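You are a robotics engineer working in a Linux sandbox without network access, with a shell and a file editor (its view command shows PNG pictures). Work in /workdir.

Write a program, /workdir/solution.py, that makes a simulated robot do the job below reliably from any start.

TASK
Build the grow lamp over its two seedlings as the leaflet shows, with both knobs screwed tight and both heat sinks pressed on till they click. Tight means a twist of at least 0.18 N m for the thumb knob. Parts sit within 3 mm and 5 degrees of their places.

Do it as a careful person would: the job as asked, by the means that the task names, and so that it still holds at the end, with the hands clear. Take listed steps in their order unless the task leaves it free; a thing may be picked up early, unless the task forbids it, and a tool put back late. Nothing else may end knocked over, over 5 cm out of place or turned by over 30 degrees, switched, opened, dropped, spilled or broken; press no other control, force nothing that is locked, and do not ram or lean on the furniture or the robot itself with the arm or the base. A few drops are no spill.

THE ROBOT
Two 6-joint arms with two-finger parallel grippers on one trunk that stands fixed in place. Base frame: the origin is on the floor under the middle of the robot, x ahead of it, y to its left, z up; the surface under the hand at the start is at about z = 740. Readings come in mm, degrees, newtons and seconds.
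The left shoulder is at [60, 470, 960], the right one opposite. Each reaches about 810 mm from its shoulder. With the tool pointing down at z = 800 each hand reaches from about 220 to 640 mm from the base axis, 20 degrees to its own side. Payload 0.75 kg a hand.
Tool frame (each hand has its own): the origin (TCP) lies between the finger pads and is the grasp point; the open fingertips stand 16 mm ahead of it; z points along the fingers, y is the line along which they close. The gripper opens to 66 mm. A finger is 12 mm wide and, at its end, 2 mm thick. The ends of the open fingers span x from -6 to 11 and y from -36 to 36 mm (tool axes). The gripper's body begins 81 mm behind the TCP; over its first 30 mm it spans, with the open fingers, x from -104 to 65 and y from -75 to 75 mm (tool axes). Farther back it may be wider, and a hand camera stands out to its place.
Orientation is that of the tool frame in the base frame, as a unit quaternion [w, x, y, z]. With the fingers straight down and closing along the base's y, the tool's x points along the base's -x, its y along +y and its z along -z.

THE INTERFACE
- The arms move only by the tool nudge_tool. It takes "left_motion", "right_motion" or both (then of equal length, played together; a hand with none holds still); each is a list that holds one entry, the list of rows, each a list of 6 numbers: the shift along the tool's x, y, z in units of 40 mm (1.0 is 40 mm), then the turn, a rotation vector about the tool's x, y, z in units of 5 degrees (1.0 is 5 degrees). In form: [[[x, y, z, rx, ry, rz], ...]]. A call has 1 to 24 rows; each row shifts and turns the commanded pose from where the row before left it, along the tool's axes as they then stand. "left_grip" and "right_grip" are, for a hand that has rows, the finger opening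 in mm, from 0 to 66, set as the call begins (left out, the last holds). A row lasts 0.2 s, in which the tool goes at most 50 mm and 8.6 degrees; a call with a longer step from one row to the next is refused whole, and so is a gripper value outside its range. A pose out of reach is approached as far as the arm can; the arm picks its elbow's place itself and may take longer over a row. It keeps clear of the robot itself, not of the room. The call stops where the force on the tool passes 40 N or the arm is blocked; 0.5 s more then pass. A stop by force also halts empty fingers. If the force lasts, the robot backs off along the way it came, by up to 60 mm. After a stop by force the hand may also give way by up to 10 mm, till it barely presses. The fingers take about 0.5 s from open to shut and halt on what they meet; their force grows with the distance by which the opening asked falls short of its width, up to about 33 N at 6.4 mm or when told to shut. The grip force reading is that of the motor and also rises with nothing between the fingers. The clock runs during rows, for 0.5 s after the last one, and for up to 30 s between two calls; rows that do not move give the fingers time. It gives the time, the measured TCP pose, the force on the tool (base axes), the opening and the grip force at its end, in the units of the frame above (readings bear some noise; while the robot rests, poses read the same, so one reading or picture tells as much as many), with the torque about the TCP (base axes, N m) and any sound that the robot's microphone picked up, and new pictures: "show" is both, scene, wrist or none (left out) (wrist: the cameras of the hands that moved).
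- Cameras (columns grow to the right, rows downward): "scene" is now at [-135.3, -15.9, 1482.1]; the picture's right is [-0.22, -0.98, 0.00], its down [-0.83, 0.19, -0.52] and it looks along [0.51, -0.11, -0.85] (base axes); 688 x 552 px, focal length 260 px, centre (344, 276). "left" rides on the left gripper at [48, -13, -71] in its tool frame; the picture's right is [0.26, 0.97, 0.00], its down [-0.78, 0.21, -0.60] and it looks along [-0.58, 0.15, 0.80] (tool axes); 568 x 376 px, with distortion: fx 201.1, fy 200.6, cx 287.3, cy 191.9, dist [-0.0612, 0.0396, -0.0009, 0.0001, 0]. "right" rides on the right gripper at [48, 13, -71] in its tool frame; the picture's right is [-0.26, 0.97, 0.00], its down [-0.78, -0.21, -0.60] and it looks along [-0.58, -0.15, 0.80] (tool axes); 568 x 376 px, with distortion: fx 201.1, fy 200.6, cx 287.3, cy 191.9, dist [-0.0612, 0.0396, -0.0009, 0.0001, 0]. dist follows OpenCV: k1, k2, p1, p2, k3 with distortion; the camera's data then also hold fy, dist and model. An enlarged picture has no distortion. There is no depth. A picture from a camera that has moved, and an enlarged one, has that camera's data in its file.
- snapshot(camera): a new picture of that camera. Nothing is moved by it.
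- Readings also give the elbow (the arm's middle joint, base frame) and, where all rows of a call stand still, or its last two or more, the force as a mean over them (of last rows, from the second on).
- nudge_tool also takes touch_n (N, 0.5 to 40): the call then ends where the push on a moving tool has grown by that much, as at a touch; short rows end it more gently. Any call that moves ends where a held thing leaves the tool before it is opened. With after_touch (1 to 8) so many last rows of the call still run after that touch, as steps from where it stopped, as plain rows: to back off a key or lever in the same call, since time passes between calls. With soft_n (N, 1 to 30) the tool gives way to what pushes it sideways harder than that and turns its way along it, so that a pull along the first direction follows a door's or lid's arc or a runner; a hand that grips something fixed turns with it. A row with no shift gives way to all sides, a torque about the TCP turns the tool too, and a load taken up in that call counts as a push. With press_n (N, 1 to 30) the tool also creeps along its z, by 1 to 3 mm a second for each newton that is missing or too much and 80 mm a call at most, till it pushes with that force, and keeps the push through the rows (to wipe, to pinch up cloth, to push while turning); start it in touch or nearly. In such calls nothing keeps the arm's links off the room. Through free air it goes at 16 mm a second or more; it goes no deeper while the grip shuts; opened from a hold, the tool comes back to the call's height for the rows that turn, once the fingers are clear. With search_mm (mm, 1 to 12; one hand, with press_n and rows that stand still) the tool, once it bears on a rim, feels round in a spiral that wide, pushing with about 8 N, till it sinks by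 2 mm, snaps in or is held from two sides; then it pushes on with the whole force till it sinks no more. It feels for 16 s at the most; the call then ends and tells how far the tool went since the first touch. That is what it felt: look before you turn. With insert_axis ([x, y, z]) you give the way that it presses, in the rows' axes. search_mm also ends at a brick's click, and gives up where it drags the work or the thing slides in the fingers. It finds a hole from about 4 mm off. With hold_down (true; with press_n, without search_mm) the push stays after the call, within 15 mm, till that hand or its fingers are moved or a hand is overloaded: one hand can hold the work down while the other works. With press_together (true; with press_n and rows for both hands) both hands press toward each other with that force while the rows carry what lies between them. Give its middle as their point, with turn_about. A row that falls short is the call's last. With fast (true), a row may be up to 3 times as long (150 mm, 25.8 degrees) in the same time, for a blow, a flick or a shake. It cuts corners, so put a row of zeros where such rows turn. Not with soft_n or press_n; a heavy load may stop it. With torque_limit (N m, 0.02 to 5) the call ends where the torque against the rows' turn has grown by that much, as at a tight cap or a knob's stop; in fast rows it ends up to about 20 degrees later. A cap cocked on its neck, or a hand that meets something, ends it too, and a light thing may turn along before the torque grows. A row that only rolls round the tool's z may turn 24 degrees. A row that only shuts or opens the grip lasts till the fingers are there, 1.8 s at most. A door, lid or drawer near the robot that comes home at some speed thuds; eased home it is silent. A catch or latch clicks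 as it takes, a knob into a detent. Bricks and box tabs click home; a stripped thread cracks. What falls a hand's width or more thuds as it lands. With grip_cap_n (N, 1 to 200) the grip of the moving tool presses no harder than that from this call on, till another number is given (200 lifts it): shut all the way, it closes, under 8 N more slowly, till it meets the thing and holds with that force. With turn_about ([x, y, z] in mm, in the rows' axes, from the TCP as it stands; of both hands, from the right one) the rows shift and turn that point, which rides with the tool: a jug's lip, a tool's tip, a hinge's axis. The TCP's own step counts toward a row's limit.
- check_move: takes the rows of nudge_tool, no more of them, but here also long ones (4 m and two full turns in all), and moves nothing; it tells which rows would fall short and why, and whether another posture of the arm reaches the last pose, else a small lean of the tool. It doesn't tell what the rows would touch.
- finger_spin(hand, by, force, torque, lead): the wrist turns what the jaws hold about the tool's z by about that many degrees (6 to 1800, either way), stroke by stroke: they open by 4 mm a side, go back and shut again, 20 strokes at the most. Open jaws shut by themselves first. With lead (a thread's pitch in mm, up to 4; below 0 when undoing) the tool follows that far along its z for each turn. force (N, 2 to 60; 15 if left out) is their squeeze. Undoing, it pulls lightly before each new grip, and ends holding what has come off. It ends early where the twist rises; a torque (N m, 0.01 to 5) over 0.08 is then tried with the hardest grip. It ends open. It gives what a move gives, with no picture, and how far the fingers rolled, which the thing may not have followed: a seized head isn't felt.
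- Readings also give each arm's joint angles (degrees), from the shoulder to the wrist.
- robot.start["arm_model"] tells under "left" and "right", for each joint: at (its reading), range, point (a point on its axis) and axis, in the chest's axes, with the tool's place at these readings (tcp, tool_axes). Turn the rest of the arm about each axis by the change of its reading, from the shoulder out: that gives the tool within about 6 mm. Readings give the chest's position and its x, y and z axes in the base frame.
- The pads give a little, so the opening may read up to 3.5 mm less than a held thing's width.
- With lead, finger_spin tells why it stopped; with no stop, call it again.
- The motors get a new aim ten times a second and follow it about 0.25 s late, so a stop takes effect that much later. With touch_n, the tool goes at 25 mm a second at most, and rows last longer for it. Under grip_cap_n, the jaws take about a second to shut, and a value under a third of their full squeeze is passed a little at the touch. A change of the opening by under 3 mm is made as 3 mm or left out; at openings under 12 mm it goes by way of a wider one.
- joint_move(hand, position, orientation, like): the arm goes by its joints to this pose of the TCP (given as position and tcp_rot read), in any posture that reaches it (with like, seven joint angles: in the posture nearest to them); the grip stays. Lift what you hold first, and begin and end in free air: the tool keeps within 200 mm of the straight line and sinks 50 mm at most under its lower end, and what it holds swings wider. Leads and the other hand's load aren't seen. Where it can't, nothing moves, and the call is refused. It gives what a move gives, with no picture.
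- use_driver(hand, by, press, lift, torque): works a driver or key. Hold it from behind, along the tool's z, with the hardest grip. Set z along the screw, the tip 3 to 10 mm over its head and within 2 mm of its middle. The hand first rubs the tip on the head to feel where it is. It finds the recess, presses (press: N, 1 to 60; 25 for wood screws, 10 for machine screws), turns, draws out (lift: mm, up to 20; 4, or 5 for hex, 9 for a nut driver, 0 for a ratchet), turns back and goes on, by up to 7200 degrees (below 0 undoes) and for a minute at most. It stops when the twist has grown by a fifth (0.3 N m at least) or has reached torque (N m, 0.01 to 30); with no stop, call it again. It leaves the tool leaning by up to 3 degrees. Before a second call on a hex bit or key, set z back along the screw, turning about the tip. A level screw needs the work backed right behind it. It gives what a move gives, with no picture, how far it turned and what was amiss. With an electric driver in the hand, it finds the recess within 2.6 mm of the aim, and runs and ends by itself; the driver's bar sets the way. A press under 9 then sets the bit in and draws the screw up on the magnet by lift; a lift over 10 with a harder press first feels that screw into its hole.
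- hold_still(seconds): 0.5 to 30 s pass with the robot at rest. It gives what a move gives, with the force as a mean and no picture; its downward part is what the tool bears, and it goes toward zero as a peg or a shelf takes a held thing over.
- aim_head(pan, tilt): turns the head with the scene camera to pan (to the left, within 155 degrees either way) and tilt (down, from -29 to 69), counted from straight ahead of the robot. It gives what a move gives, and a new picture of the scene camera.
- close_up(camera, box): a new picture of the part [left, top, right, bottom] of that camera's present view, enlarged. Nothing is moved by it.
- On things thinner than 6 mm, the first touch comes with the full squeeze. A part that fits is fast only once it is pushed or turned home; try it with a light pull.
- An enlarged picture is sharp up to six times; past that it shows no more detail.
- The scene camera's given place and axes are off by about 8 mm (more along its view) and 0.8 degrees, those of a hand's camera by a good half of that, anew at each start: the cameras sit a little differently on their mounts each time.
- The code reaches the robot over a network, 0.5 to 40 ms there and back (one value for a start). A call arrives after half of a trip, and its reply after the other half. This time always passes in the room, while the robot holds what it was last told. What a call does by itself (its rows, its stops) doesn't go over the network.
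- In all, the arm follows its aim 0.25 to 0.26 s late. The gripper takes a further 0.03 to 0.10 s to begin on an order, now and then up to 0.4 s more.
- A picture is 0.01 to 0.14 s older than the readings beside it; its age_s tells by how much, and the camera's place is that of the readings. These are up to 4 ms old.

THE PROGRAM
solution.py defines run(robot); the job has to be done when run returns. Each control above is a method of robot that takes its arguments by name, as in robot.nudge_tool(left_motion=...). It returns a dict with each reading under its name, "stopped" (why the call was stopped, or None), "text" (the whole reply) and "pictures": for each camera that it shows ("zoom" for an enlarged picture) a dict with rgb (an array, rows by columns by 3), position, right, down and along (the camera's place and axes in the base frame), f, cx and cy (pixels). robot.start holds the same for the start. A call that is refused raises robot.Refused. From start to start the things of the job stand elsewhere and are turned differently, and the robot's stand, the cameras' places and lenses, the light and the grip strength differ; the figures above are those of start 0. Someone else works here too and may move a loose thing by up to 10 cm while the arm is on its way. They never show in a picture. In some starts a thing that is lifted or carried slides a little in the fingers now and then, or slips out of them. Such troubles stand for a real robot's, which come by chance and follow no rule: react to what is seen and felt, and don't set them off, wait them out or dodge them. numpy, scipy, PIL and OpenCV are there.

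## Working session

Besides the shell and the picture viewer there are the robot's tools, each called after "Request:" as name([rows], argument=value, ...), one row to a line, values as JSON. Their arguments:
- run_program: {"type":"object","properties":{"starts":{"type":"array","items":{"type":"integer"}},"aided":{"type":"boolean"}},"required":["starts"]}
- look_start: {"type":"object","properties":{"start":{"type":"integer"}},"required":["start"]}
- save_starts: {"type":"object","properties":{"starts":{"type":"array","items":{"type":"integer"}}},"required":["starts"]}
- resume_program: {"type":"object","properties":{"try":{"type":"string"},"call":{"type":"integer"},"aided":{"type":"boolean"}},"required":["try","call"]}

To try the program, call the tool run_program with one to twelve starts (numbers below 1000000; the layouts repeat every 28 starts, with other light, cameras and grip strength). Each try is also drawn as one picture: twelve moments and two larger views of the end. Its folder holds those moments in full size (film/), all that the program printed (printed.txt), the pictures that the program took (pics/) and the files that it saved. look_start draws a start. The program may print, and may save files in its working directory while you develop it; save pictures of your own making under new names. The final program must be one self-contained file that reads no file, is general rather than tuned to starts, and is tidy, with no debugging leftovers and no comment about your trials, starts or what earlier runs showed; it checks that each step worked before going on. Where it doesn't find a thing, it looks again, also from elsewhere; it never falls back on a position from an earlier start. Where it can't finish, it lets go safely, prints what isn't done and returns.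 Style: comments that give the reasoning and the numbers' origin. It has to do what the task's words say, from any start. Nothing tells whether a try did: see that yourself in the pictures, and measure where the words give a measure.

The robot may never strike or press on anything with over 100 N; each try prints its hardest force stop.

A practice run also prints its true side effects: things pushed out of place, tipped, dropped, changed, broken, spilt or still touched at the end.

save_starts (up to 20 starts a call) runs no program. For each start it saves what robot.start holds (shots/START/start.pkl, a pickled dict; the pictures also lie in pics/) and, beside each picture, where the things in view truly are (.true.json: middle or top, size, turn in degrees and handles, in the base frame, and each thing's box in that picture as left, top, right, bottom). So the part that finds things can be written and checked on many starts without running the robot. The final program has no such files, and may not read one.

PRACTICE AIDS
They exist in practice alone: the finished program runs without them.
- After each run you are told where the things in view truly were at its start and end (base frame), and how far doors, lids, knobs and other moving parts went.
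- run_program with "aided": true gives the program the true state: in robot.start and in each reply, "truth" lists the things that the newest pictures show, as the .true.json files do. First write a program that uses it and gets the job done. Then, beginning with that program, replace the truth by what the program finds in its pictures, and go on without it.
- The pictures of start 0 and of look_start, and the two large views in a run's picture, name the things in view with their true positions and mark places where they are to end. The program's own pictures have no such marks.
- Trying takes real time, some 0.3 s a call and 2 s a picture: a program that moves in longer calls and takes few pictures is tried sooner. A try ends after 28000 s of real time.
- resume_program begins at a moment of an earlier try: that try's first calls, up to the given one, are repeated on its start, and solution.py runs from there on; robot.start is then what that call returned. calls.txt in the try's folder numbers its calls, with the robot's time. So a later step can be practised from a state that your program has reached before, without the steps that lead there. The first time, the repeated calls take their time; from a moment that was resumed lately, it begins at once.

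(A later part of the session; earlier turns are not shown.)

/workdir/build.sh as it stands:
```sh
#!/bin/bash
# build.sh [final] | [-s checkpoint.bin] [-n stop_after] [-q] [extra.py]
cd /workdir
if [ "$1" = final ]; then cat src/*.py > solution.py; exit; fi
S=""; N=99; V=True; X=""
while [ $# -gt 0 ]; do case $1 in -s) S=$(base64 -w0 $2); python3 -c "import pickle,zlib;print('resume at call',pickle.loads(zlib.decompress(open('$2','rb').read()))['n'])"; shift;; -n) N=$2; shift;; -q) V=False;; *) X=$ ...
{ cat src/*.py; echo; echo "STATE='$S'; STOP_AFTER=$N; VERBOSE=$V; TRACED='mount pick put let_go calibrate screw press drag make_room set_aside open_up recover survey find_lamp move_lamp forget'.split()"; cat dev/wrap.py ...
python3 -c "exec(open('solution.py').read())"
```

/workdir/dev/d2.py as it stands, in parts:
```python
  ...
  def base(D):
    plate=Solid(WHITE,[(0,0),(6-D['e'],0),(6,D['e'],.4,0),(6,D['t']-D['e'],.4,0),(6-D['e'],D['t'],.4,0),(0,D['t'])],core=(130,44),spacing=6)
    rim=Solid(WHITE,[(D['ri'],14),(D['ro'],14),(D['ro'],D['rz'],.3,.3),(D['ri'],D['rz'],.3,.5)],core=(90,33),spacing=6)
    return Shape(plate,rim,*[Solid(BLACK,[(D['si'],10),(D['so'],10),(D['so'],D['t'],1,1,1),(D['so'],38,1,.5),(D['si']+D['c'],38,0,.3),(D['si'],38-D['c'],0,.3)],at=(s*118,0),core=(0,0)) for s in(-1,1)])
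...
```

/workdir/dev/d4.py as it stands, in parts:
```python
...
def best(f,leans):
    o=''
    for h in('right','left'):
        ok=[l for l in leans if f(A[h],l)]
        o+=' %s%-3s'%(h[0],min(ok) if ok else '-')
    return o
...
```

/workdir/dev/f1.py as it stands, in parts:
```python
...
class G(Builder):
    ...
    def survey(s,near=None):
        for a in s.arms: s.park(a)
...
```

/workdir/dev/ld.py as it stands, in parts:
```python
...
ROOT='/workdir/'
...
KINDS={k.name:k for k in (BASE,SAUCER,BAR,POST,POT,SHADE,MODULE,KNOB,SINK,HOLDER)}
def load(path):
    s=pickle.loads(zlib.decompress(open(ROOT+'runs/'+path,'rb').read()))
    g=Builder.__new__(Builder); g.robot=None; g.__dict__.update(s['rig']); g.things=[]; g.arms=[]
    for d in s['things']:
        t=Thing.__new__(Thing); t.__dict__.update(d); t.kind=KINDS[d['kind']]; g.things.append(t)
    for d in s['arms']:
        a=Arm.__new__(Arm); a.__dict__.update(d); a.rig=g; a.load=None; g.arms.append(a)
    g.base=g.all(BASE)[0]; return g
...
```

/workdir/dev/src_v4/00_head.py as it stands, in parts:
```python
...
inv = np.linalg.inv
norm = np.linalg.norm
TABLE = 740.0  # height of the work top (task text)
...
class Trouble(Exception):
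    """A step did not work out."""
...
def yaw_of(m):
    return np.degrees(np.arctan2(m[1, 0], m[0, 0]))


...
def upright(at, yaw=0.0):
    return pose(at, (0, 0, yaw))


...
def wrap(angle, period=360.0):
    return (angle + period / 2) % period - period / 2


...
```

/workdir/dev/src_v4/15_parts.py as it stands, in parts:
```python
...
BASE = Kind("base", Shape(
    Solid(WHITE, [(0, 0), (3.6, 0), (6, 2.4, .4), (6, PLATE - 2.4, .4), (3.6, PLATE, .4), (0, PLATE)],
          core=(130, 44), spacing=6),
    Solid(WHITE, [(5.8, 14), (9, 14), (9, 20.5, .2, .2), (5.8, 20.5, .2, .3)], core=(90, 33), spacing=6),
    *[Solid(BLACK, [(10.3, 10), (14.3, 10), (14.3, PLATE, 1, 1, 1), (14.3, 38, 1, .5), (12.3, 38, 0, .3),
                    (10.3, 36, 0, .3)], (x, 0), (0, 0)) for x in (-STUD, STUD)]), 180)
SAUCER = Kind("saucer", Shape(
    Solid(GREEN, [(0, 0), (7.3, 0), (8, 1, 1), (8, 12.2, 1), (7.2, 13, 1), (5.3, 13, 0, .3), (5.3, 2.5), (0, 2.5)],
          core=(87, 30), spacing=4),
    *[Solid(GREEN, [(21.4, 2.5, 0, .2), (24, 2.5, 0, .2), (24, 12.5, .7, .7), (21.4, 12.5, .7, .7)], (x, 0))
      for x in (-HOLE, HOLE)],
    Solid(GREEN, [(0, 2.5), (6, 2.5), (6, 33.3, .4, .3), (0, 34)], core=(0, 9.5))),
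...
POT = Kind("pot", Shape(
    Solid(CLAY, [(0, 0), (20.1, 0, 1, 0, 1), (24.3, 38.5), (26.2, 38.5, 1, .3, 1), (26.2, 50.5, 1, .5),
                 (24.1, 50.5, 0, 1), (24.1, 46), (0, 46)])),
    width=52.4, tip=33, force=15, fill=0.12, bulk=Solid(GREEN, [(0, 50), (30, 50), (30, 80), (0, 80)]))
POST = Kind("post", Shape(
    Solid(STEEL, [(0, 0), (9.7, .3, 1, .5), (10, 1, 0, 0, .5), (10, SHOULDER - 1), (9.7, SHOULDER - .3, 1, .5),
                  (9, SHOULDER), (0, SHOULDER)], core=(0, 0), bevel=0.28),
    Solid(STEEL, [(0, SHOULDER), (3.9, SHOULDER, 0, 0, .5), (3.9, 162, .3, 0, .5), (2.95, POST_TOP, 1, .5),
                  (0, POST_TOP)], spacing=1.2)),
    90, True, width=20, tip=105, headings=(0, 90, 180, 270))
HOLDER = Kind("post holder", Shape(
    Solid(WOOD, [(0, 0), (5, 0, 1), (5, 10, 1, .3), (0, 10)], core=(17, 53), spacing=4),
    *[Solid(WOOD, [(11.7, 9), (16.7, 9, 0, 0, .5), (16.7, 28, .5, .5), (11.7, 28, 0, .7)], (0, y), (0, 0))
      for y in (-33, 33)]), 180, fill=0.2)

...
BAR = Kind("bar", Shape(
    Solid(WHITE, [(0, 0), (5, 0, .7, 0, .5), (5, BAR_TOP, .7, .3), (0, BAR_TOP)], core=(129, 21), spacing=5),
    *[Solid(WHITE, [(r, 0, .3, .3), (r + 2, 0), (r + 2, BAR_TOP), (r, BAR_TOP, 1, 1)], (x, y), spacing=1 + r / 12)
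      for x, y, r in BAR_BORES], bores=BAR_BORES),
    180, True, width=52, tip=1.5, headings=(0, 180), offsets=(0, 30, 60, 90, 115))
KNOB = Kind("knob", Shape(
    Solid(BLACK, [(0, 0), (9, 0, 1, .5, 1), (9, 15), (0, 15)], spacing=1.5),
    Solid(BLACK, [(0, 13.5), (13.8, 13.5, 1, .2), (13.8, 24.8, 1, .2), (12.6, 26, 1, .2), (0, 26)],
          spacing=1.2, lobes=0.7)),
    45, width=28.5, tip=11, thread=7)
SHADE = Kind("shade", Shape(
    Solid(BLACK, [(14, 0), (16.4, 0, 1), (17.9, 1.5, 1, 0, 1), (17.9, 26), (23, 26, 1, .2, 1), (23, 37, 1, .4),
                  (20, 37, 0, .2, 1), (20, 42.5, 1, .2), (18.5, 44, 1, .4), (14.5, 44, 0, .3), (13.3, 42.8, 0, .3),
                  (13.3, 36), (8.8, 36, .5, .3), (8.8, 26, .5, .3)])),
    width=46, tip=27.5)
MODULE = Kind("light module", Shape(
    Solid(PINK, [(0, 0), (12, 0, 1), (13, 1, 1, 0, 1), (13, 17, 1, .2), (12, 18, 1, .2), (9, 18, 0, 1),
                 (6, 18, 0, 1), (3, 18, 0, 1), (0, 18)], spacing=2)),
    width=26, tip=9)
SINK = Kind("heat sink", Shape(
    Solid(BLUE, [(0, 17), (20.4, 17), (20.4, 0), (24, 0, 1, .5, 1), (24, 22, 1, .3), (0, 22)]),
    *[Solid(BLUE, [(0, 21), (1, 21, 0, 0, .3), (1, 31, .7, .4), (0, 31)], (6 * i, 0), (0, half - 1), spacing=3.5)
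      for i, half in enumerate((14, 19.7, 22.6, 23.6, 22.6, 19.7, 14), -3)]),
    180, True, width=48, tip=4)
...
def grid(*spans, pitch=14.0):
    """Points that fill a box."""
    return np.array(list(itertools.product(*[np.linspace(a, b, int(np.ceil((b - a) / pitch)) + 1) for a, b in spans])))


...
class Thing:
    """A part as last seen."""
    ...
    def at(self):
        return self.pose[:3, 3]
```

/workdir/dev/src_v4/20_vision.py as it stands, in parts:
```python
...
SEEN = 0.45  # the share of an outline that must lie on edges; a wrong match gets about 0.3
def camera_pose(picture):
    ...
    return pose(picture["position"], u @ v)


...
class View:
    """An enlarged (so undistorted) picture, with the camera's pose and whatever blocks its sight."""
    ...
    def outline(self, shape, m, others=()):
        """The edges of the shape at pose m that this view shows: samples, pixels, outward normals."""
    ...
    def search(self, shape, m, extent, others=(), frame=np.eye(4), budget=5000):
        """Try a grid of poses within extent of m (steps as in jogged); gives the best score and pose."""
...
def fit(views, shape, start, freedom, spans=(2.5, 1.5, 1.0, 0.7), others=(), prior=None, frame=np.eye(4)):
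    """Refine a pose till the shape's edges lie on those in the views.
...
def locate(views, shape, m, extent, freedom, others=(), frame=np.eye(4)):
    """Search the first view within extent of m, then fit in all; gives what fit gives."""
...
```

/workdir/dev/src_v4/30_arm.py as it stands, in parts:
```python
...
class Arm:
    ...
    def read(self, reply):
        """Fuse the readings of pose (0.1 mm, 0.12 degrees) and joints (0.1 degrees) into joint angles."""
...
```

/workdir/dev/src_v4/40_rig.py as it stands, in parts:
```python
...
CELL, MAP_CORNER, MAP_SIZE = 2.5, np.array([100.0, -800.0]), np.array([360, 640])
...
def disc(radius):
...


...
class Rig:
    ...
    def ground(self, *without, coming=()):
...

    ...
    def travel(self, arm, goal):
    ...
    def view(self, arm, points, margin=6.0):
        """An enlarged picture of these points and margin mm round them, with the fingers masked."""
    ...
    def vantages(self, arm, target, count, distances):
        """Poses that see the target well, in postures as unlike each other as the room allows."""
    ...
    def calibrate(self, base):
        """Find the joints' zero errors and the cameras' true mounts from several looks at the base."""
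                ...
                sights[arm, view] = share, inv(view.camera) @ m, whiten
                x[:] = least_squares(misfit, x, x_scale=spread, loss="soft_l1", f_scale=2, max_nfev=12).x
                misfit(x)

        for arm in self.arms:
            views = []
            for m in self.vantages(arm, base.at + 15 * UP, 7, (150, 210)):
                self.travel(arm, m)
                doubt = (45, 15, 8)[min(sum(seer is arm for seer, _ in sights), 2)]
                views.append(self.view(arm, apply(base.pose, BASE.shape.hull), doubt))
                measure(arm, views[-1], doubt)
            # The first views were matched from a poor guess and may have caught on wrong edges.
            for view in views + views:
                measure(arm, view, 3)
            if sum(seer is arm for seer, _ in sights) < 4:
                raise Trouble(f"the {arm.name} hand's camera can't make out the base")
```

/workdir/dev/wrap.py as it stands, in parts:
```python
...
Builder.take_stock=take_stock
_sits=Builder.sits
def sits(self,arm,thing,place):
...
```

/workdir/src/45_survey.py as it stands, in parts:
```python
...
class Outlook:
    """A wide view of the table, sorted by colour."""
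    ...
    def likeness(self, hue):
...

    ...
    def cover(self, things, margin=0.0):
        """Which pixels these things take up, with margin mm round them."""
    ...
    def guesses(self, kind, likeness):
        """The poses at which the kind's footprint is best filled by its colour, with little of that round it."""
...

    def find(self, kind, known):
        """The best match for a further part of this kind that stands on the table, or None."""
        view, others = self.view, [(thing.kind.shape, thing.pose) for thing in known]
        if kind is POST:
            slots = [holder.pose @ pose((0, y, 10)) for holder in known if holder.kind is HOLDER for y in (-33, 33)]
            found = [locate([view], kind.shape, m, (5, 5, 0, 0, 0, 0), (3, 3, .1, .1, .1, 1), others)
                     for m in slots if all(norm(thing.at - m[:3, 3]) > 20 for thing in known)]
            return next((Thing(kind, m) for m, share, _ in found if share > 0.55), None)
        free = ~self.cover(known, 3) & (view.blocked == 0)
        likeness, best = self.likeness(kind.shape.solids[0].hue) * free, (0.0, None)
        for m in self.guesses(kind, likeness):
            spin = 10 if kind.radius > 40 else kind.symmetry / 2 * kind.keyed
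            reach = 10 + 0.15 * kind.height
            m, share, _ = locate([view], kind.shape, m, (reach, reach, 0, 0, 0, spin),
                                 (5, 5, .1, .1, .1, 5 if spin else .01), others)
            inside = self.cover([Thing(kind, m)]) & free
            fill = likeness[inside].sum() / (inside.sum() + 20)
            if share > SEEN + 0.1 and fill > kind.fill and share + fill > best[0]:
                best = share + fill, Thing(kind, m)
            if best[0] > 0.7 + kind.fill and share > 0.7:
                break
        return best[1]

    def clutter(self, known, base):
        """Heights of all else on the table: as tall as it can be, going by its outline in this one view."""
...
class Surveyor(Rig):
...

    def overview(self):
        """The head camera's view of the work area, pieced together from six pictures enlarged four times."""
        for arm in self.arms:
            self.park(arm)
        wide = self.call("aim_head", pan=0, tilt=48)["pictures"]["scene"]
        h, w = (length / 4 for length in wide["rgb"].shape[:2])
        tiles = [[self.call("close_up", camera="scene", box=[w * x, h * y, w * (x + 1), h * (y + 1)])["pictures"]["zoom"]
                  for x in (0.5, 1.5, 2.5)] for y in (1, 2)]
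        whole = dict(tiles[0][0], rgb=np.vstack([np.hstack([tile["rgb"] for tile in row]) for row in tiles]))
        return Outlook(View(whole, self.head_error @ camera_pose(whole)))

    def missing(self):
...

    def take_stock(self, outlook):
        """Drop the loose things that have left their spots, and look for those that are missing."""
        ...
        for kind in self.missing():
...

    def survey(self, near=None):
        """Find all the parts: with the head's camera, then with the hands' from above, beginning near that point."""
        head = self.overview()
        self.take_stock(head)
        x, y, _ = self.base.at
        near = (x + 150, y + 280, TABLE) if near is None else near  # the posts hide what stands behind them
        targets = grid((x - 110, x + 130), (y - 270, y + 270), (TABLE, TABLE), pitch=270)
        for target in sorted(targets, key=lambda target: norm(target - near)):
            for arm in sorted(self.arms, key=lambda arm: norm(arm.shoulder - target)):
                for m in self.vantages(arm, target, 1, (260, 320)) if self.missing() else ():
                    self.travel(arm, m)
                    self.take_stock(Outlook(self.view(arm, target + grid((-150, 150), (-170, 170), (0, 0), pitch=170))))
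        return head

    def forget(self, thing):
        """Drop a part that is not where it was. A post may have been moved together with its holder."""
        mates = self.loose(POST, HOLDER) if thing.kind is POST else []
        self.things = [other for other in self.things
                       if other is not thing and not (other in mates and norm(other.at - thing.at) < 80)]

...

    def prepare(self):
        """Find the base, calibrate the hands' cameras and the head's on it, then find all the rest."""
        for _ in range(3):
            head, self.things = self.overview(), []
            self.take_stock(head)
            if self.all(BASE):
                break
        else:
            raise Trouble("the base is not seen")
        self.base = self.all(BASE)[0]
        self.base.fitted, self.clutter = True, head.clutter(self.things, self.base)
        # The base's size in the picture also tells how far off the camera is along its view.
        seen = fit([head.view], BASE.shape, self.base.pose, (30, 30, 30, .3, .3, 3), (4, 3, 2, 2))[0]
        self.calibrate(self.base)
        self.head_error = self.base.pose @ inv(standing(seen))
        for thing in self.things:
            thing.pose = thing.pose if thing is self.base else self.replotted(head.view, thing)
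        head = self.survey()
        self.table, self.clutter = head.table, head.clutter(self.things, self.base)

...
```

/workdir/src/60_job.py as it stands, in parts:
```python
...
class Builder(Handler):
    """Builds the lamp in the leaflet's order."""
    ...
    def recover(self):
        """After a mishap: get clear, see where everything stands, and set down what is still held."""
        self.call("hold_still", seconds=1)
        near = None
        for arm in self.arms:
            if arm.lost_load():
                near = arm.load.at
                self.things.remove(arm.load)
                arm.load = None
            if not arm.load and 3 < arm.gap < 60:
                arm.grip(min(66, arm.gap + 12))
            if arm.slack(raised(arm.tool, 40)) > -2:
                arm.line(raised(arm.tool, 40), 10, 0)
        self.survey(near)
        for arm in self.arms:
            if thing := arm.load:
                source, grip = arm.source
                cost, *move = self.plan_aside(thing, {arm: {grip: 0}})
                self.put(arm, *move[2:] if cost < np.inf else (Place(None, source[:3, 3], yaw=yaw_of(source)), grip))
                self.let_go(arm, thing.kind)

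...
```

View /workdir/pics/a.png

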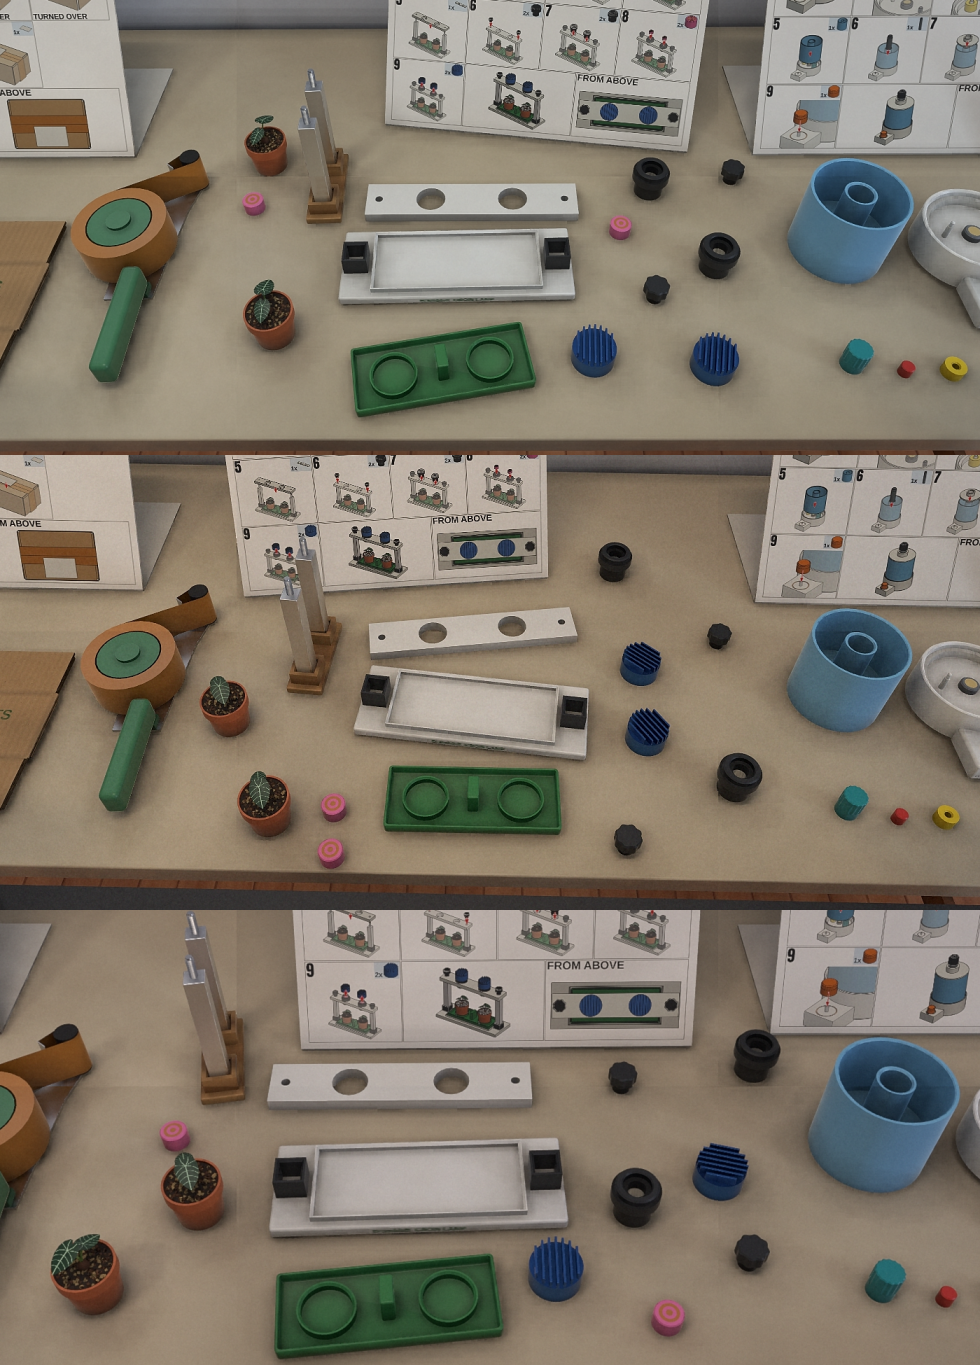

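```bash
cd /workdir; python3 - <<'EOF'
import pickle,glob
d=pickle.load(open('runs/018_start112/survey.pkl','rb')); print(type(d), d.keys() if isinstance(d,dict) else len(d))
def desc(x,k=0):
    if isinstance(x,dict): return {a:desc(b) for a,b in list(x.items())[:9]}
    if isinstance(x,(list,tuple)): return [desc(x[0]),len(x)] if len(x) else []
    return getattr(x,'shape',type(x).__name__)
print(str(desc(d))[:700])
print(sorted(glob.glob('runs/*/stock_1.pkl')))
EOF
sed -n 1,30p dev/sv.py | cut -c1-220
```

```text
<class 'dict'> dict_keys(['pics', 'truth', 'q'])
{'pics': [{'position': (3,), 'right': (3,), 'down': (3,), 'along': (3,), 'f': 'float', 'cx': 'float', 'cy': 'float', 'age_s': 'float', 'rgb': (460026,)}, 8], 'truth': [{'name': 'str', 'centre': ['float', 3], 'size': ['float', 3], 'yaw': 'float', 'tilt': 'int', 'foot_top_z': ['float', 2]}, 16], 'q': [(6,), 2]}
['runs/019_start0/stock_1.pkl', 'runs/019_start2/stock_1.pkl', 'runs/019_start3/stock_1.pkl', 'runs/019_start5/stock_1.pkl', 'runs/023_start0/stock_1.pkl', 'runs/023_start2/stock_1.pkl', 'runs/023_start3/stock_1.pkl', 'runs/023_start5/stock_1.pkl', 'runs/024_start0/stock_1.pkl', 'runs/024_start1/stock_1.pkl', 'runs/024_start4/stock_1.pkl', 'runs/024_start5/stock_1.pkl', 'runs/024_start6/stock_1.pkl', 'runs/024_start7/stock_1.pkl', 'runs/024_start8/stock_1.pkl', 'runs/024_start9/stock_1.pkl', 'runs/025_start10/stock_1.pkl', 'runs/025_start11/stock_1.pkl', 'runs/025_start12/stock_1.pkl', 'runs/025_start13/stock_1.pkl', 'runs/025_start14/stock_1.pkl', 'runs/025_start15/stock_1.pkl', 'runs/025_start16/stock_1.pkl', 'runs/025_start17/stock_1.pkl', 'runs/025_start18/stock_1.pkl', 'runs/025_start19/stock_1.pkl', 'runs/025_start20/stock_1.pkl', 'runs/025_start21/stock_1.pkl']
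exec(open('/workdir/dev/show.py').read().split("if __name__")[0])
def survey_of(n):
    d=pickle.load(open(sorted(glob.glob(ROOT+'runs/*_start%d/survey.pkl'%n))[-1],'rb'))
    for p in d['pics']: p['rgb']=cv2.imdecode(p['rgb'],1)
    return d
NAMES={'lamp base':BASE,'pot saucer':SAUCER,'lamp bar':BAR,'square post':POST,'seedling pot':POT,'lamp shade':SHADE,'light module':MODULE,'thumb knob':KNOB,'heat sink':SINK,'post holder':HOLDER}
def true_list(d): return [Thing(NAMES[t['name']],upright((*t['centre'][:2],t['foot_top_z'][0]),t['yaw'])) for t in d['truth'] if t['name'] in NAMES]
def mosaic(pics,f=1100.):
    """the tiles pasted into one picture"""
    low=np.min([-f/p['f']*np.array([p['cx'],p['cy']]) for p in pics],0); high=np.max([f/p['f']*(np.array(p['rgb'].shape[1::-1])-[p['cx'],p['cy']]) for p in pics],0)
    rgb=np.zeros((*np.ceil(high-low).astype(int)[::-1],3),np.uint8)
    for p in pics:
        k=f/p['f']; o=-low-.5-k*(np.array([p['cx'],p['cy']])-.5)
        cv2.warpAffine(p['rgb'],np.array([[k,0,o[0]],[0,k,o[1]]]),rgb.shape[1::-1],rgb,borderMode=cv2.BORDER_TRANSPARENT)
    return dict(pics[0],rgb=rgb,f=f,cx=-low[0],cy=-low[1])
```

```bash
cd /workdir; python3 - <<'EOF'
p='src/45_survey.py'; s=open(p).read()
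s=s.replace('''    def find(self, kind, known):
        """The best match for a further part of this kind that stands on the table, or None."""
''','''    def find(self, kind, known, depth=0.1):
        """The best match for a further part of this kind that stands within depth mm of the table, or None."""
''')
s=s.replace("(5, 5, .1, .1, .1, 5 if spin else .01), others)\n            inside","(5 + depth, 5 + depth, depth, .1, .1, 5 if spin else .01), others)\n            inside")
a=s.index('    def prepare(')
s=s[:a]+'''    def align_head(self, view, seen):
        """Take the likeliest error of the head's camera that makes the base, where it stands, look as it was seen."""
        error = (8, 8, 16, .8, .8, .8)  # from the task's text
        seen = fit([view], BASE.shape, seen, error, (4, 3, 2, 2), prior=self.base.pose,
                   frame=inv(self.base.pose) @ view.camera)[0]
        self.head_error = self.base.pose @ inv(seen)

    def prepare(self):
        """Find the base, calibrate the hands' cameras and the head's on it, then find all the rest."""
        for pan in (0, 6, -6):
            first = self.overview(pan)
            if base := first.find(BASE, [], 30):
                break
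        else:
            raise Trouble("the base is not seen")
        seen, self.base, base.fitted = base.pose, base, True
        base.pose = upright((*base.at[:2], TABLE), yaw_of(seen))
        for calibrated in (False, True):
            self.things = [base]
            self.align_head(first.view, seen)
            self.take_stock(head := self.overview())
            self.table, self.clutter = head.table, head.clutter(self.things, base)
            if not calibrated:
                self.calibrate(base)
        self.search((base.at[0] + 150, base.at[1] + 280, TABLE))  # the posts hide what stands behind them
        self.clutter = head.clutter(self.things, base)
'''
a=s.index('    def survey('); b=s.index('    def forget(')
s=s[:a]+'''    def search(self, near):
        """Look for the missing parts from above with the hands' cameras, beginning near that point."""
        x, y, _ = self.base.at
        targets = grid((x - 110, x + 130), (y - 270, y + 270), (TABLE, TABLE), pitch=270)
        for target in sorted(targets, key=lambda target: norm(target - near)):
            for arm in sorted(self.arms, key=lambda arm: norm(arm.shoulder - target)):
                for m in self.vantages(arm, target, 1, (260, 320)) if self.missing() else ():
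                    self.travel(arm, m)
                    self.take_stock(Outlook(self.view(arm, target + grid((-150, 150), (-170, 170), (0, 0), pitch=170))))

    def survey(self, near):
        """Find all the parts anew."""
        self.take_stock(self.overview())
        self.search(near)

'''+s[b:]
s=s.replace("def overview(self):","def overview(self, pan=0):").replace('pan=0, tilt=48','pan=pan, tilt=48')
open(p,'w').write(s)
p='src/60_job.py'; s=open(p).read()
s=s.replace("        near = None\n","        near = self.base.at\n")
open(p,'w').write(s)
p='src/40_rig.py'; s=open(p).read()
s=s.replace("doubt = (45, 15, 8)","doubt = (55, 15, 8)")
open(p,'w').write(s)
EOF
cd dev; cat >> ld.py <<'EOF'
NAMES={'lamp base':BASE,'pot saucer':SAUCER,'lamp bar':BAR,'square post':POST,'seedling pot':POT,'lamp shade':SHADE,'light module':MODULE,'thumb knob':KNOB,'heat sink':SINK,'post holder':HOLDER}
def truth(n):
    T=json.load(open(ROOT+'shots/%d/pics/000_scene.true.json'%(n%28)))['things']
    T=[Thing(NAMES[t['name']],upright((*t['centre'][:2],t['foot_top_z'][0]),t['yaw'])) for t in T if t['name'] in NAMES]
    P=[t for t in T if t.kind is POST]
    if len(P)==2 and not any(t.kind is HOLDER for t in T):
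        d=P[1].at-P[0].at; T.append(Thing(HOLDER,upright((*(P[0].at+d/2)[:2],TABLE),np.degrees(np.arctan2(d[1],d[0]))-90)))
    return T
def view_of(path):
    d=pickle.load(open(ROOT+'runs/'+path,'rb'))
    v=View(dict(rgb=cv2.imdecode(d['rgb'],1),f=d['f'],cx=d['middle'][0]+.5,cy=d['middle'][1]+.5),d['camera']); v.blocked=cv2.imdecode(d['blocked'],0); return v
def head_views():
    """start number -> a function giving the raw head view"""
    r={}
    for f in sorted(glob.glob(ROOT+'runs/02[0-5]_start*/stock_1.pkl')+glob.glob(ROOT+'runs/019_start*/stock_1.pkl')): r[int(f.split('start')[1].split('/')[0])]=lambda f=f:view_of(f[len(ROOT)+5:])
    for f in sorted(glob.glob(ROOT+'runs/*_start*/first.pkl')): r[int(f.split('start')[1].split('/')[0])]=lambda f=f:view_of(f[len(ROOT)+5:])
    def old(f):
        pics=pickle.load(open(f,'rb'))['pics']
        for p in pics: p['rgb']=cv2.imdecode(p['rgb'],1)
        F=1100.; pics=[p for p in pics if p['f']>600 and norm(np.array(p['position'])-pics[0]['position'])<1]
        low=np.min([-F/p['f']*np.array([p['cx'],p['cy']]) for p in pics],0); high=np.max([F/p['f']*(np.array(p['rgb'].shape[1::-1])-[p['cx'],p['cy']]) for p in pics],0)
        rgb=np.zeros((*np.ceil(high-low).astype(int)[::-1],3),np.uint8)
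        for p in pics:
            k=F/p['f']; o=-low-.5-k*(np.array([p['cx'],p['cy']])-.5)
            cv2.warpAffine(p['rgb'],np.array([[k,0,o[0]],[0,k,o[1]]]),rgb.shape[1::-1],rgb,borderMode=cv2.BORDER_TRANSPARENT)
        return View(dict(pics[0],rgb=rgb,f=F,cx=-low[0],cy=-low[1]),camera_pose(pics[0]))
    for f in sorted(glob.glob(ROOT+'runs/018_start*/survey.pkl')): r[int(f.split('start')[1].split('/')[0])]=lambda f=f:old(f)
    return r
def bare_rig():
    g=Builder.__new__(Builder); g.arms=[]; g.things=[]; return g
EOF
cat > h1.py <<'EOF'
exec(open('ld.py').read())
import os
os.makedirs('/tmp/hv',exist_ok=True)
def one(n):
    v=V[n](); T=truth(n); g=bare_rig(); b=Outlook(v).find(BASE,[],30); tb=[t for t in T if t.kind is BASE][0]
    if not b: return '%d NO BASE'%n
    out='%3d base %s'%(n,(b.at-tb.at).round().astype(int)); seen=b.pose; g.base=b; b.fitted=True
    b.pose=upright(tb.at+np.random.default_rng(n).normal(0,2.5,3)*(1,1,.3),yaw_of(seen)+wrap(yaw_of(tb.pose)-yaw_of(seen),180)); g.things=[b]; g.align_head(v,seen); v.camera=g.head_error@v.camera
    pickle.dump(v.camera,open('/tmp/hv/%d.pkl'%n,'wb'))
    g.take_stock(Outlook(v)); errs=[(min([norm((t.at-u.at)[:2]) for u in T if u.kind is t.kind]+[999]),t.kind.name) for t in g.things]
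    return out+' worst %.0f %s'%max(errs)+' missing '+','.join(k.name for k in g.missing())
V=head_views()
from multiprocessing import Pool
with Pool(2) as p:
    for r in p.imap(one,[int(a) for a in sys.argv[1:]] or sorted(V)): print(r,flush=True)
EOF
time OMP_NUM_THREADS=1 python3 h1.py
```

```text
  0 base [-3 24  1] worst 3 shade missing 
  1 base [ 2 -9 -2] worst 4 light module missing 
  2 base [ 1 -6 -7] worst 3 pot missing 
  3 base [-2  9 -8] worst 12 shade missing post holder,post
  4 base [ -5  -2 -11] worst 3 shade missing 
  5 base [ 13  -8 -14] worst 5 shade missing 
  6 base [  8   4 -15] worst 6 light module missing 
  7 base [-6 -2 -2] worst 4 shade missing 
  8 base [ 6 15 -1] worst 8 pot missing post holder,post
  9 base [ 2 15 -2] worst 5 pot missing post holder,post
 10 base [-17   5   2] worst 6 pot missing 
 11 base [ 0 11  1] worst 5 post holder missing 
 12 base [-14   4   6] worst 4 light module missing post holder,post
 13 base [-6 -1  0] worst 13 knob missing 
 14 base [-8  5 -9] worst 5 pot missing post holder,post,pot
 15 base [-15 -11  -6] worst 9 pot missing post holder,post
 16 base [-3 -1 -3] worst 3 light module missing post holder,post,knob
 17 base [-32   0 -10] worst 5 saucer missing post holder,post
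 18 base [-4  8  0] worst 5 pot missing 
 19 base [  5  -3 -11] worst 4 knob missing 
 20 base [ -2 -12  -7] worst 3 bar missing post holder,post,pot
 21 base [-3 -7 -2] worst 5 heat sink missing post holder,post
112 base [ 2  7 -8] worst 6 pot missing post holder,post
113 base [-8 13  7] worst 6 light module missing post holder,post
114 base [-9  4  6] worst 6 pot missing 
115 base [ 7 -4 -3] worst 9 light module missing post holder,post
116 base [-19   7  -1] worst 3 shade missing 
117 base [ 18 -10   5] worst 4 light module missing 
118 base [-24   5   4] worst 4 heat sink missing 
119 base [ 15  -7 -12] worst 7 pot missing 
120 base [11 -2 -8] worst 4 pot missing 
121 base [ 1 -2  6] worst 4 pot missing 
122 base [-5 -6  7] worst 8 pot missing 
123 base [ 12 -13   7] worst 5 pot missing 
real	2m9.649s
user	4m0.627s
sys	0m12.030s
```

```bash
cd /workdir/dev; cat > h2.py <<'EOF'
exec(open('ld.py').read())
def one(n):
    v=V[n](); T=truth(n); v.camera=pickle.load(open('/tmp/hv/%d.pkl'%n,'rb')); o=Outlook(v); kind=KINDS[sys.argv[1]]
    known=[t for t in T if t.kind in (BASE,SAUCER,BAR)]; free=~o.cover(known,3); L=o.likeness(kind.shape.solids[0].hue)*free; out='%3d'%n
    for t in [t for t in T if t.kind is kind]:
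        G=list(o.guesses(kind,L)); i=int(np.argmin([norm(m[:3,3]-t.at) for m in G])); m=G[i]
        out+=' | guess#%d %s %.0f'%(i,(m[:3,3]-t.at)[:2].round(),wrap(yaw_of(m)-yaw_of(t.pose),180))
        for st in (m,t.pose):
            spin=10 if kind.radius>40 else 0; reach=10+.15*kind.height
            f,share,_=locate([v],kind.shape,st,(reach,reach,0,0,0,spin),(5,5,.1,.1,.1,5 if spin else .01),[(k.kind.shape,k.pose) for k in known])
            ins=o.cover([Thing(kind,f)])&free
            out+=' -> %s %.0f share %.2f fill %.2f'%((f[:3,3]-t.at)[:2].round(),wrap(yaw_of(f)-yaw_of(t.pose),180),share,L[ins].sum()/(ins.sum()+20))
    return out
V=head_views()
from multiprocessing import Pool
with Pool(2) as p:
    for r in p.imap(one,[int(a) for a in sys.argv[2:]] or sorted(V)): print(r,flush=True)
EOF
export OMP_NUM_THREADS=1; python3 h2.py "post holder" 3 8 9 12 14 15 16 17 20 21 112 113 115 0 1; python3 h2.py knob 16 13
```

```text
  3 | guess#0 [ -2. -12.] -6 -> [ 4. -6.] -0 share 0.51 fill 0.56 -> [ 5. -6.] -0 share 0.58 fill 0.56
  8 | guess#0 [-12.  -4.] 3 -> [-6. -3.] 0 share 0.47 fill 0.55 -> [-6. -3.] 0 share 0.46 fill 0.55
  9 | guess#0 [-8. -3.] -0 -> [-3.  1.] 1 share 0.49 fill 0.69 -> [-3.  1.] 1 share 0.49 fill 0.69
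 12 | guess#0 [-2.  0.] -2 -> [1. 3.] -0 share 0.51 fill 0.62 -> [1. 3.] -0 share 0.51 fill 0.62
 14 | guess#0 [-8. -4.] 1 -> [-0. -2.] 1 share 0.49 fill 0.59 -> [-0. -2.] 1 share 0.50 fill 0.59
 15 | guess#0 [-12.  -2.] 5 -> [-5. -2.] 1 share 0.51 fill 0.53 -> [-5. -2.] 1 share 0.51 fill 0.53
 16 | guess#0 [-6.  0.] 0 -> [2. 3.] -0 share 0.53 fill 0.51 -> [2. 3.] -0 share 0.53 fill 0.51
 17 | guess#0 [-3. -6.] -2 -> [ 3. -2.] 0 share 0.55 fill 0.51 -> [ 3. -2.] 0 share 0.56 fill 0.51
 20 | guess#1 [-6.  0.] -6 -> [-1.  5.] 2 share 0.53 fill 0.47 -> [-1.  5.] 1 share 0.54 fill 0.47
 21 | guess#0 [-8.  3.] 3 -> [-1.  4.] -0 share 0.47 fill 0.55 -> [-1.  4.] -0 share 0.47 fill 0.55
112 | guess#0 [-6. -0.] -6 -> [-3.  3.] -0 share 0.53 fill 0.57 -> [-3.  3.] -0 share 0.53 fill 0.57
113 | guess#0 [-2. -4.] -3 -> [6. 1.] -0 share 0.54 fill 0.52 -> [5. 1.] -0 share 0.51 fill 0.52
115 | guess#0 [ -4. -12.] -6 -> [ 1. -6.] 0 share 0.55 fill 0.55 -> [ 1. -6.] 0 share 0.54 fill 0.55
  0 | guess#0 [-2. -6.] -6 -> [ 1. -0.] -0 share 0.62 fill 0.59 -> [ 1. -0.] -0 share 0.62 fill 0.59
  1 | guess#0 [-4. -2.] -3 -> [2. 2.] -0 share 0.61 fill 0.54 -> [2. 2.] -0 share 0.61 fill 0.54
 16 | guess#0 [6. 2.] 80 -> [-1.  2.] 80 share 0.76 fill 0.78 -> [-1.  2.] -0 share 0.61 fill 0.78 | guess#1 [ 4. -2.] 43 -> [-1.  2.] 43 share 0.49 fill 0.78 -> [-1.  2.] 0 share 0.50 fill 0.78
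 13 | guess#0 [ 16. -13.] 47 -> [  8. -10.] 47 share 0.79 fill 0.78 -> [  8. -10.] 0 share 0.76 fill 0.78 | guess#3 [ 12. -11.] 4 -> [ 6. -9.] 4 share 0.68 fill 0.75 -> [ 6. -9.] 0 share 0.62 fill 0.75
```

```bash
cd /workdir; python3 - <<'EOF'
p='src/45_survey.py'; s=open(p).read()
s=s.replace('''        for m in self.guesses(kind, likeness):
            spin = 10 if kind.radius > 40 else kind.symmetry / 2 * kind.keyed
''','''        for m in self.guesses(kind, likeness):
            if any(thing.kind is BASE and abs(m[1, 3] - thing.at[1]) > 480 for thing in known):
                continue  # that far to the side lie the parts of other jobs
            spin = 10 if kind.radius > 40 else kind.symmetry / 2
''')
s=s.replace('''            if share > SEEN + 0.1 and fill > kind.fill and share + fill > best[0]:
''','''            # The posts hide a good part of their holder's outline.
            if share > SEEN + (-0.05 if kind is HOLDER else 0.1) and fill > kind.fill and share + fill > best[0]:
''')
open(p,'w').write(s)
p='src/15_parts.py'; s=open(p).read()
s=s.replace("180, fill=0.2)","180, fill=0.3)")
open(p,'w').write(s)
p='dev/wrap.py'; s=open(p).read()
s=s.replace('''_sits=Builder.sits''','''_align=Builder.align_head
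def align_head(self,v,seen):
    _align(self,v,seen); pickle.dump(dict(rgb=cv2.imencode('.png',v.rgb)[1],blocked=cv2.imencode('.png',v.blocked)[1],f=v.f,middle=v.middle,camera=v.camera),open('first.pkl','wb'))
Builder.align_head=align_head
_sits=Builder.sits''')
open(p,'w').write(s)
EOF
cd dev; export OMP_NUM_THREADS=1; python3 h1.py | awk '$NF!="missing" || $(NF-2)+0>8 || $(NF-3)+0>8'
```

```text
  3 base [-2  9 -8] worst 12 shade missing 
 13 base [-6 -1  0] worst 12 knob missing 
 15 base [-15 -11  -6] worst 10 post missing 
115 base [ 7 -4 -3] worst 9 light module missing 
```

```bash
cd /workdir; python3 - <<'EOF'
p='src/45_survey.py'; s=open(p).read()
a=s.index('        for calibrated in (False, True):')
s=s[:a]+'''        self.things = [base]
        self.take_stock(first)
        # Till the cameras are calibrated, everything may stand 30 mm from where it seems to.
        self.clutter = first.clutter(self.things, base)
        self.clutter = cv2.dilate(self.ground().tops, disc(30 / CELL))
        self.calibrate(base)
        self.align_head(first.view, seen)
        self.things, head = [base], self.overview()
        self.take_stock(head)
        self.table, self.clutter = head.table, head.clutter(self.things, base)
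        self.search((base.at[0] + 150, base.at[1] + 280, TABLE))  # the posts hide what stands behind them
        self.clutter = head.clutter(self.things, base)
'''
open(p,'w').write(s)
EOF
./build.sh -n 0; sed -n '/def prepare/,$p' src/45_survey.py | head -14
```

```text
    def prepare(self):
        """Find the base, calibrate the hands' cameras and the head's on it, then find all the rest."""
        for pan in (0, 6, -6):
            first = self.overview(pan)
            if base := first.find(BASE, [], 30):
                break
        else:
            raise Trouble("the base is not seen")
        seen, self.base, base.fitted = base.pose, base, True
        base.pose = upright((*base.at[:2], TABLE), yaw_of(seen))
        self.things = [base]
        self.take_stock(first)
        # Till the cameras are calibrated, everything may stand 30 mm from where it seems to.
        self.clutter = first.clutter(self.things, base)
```

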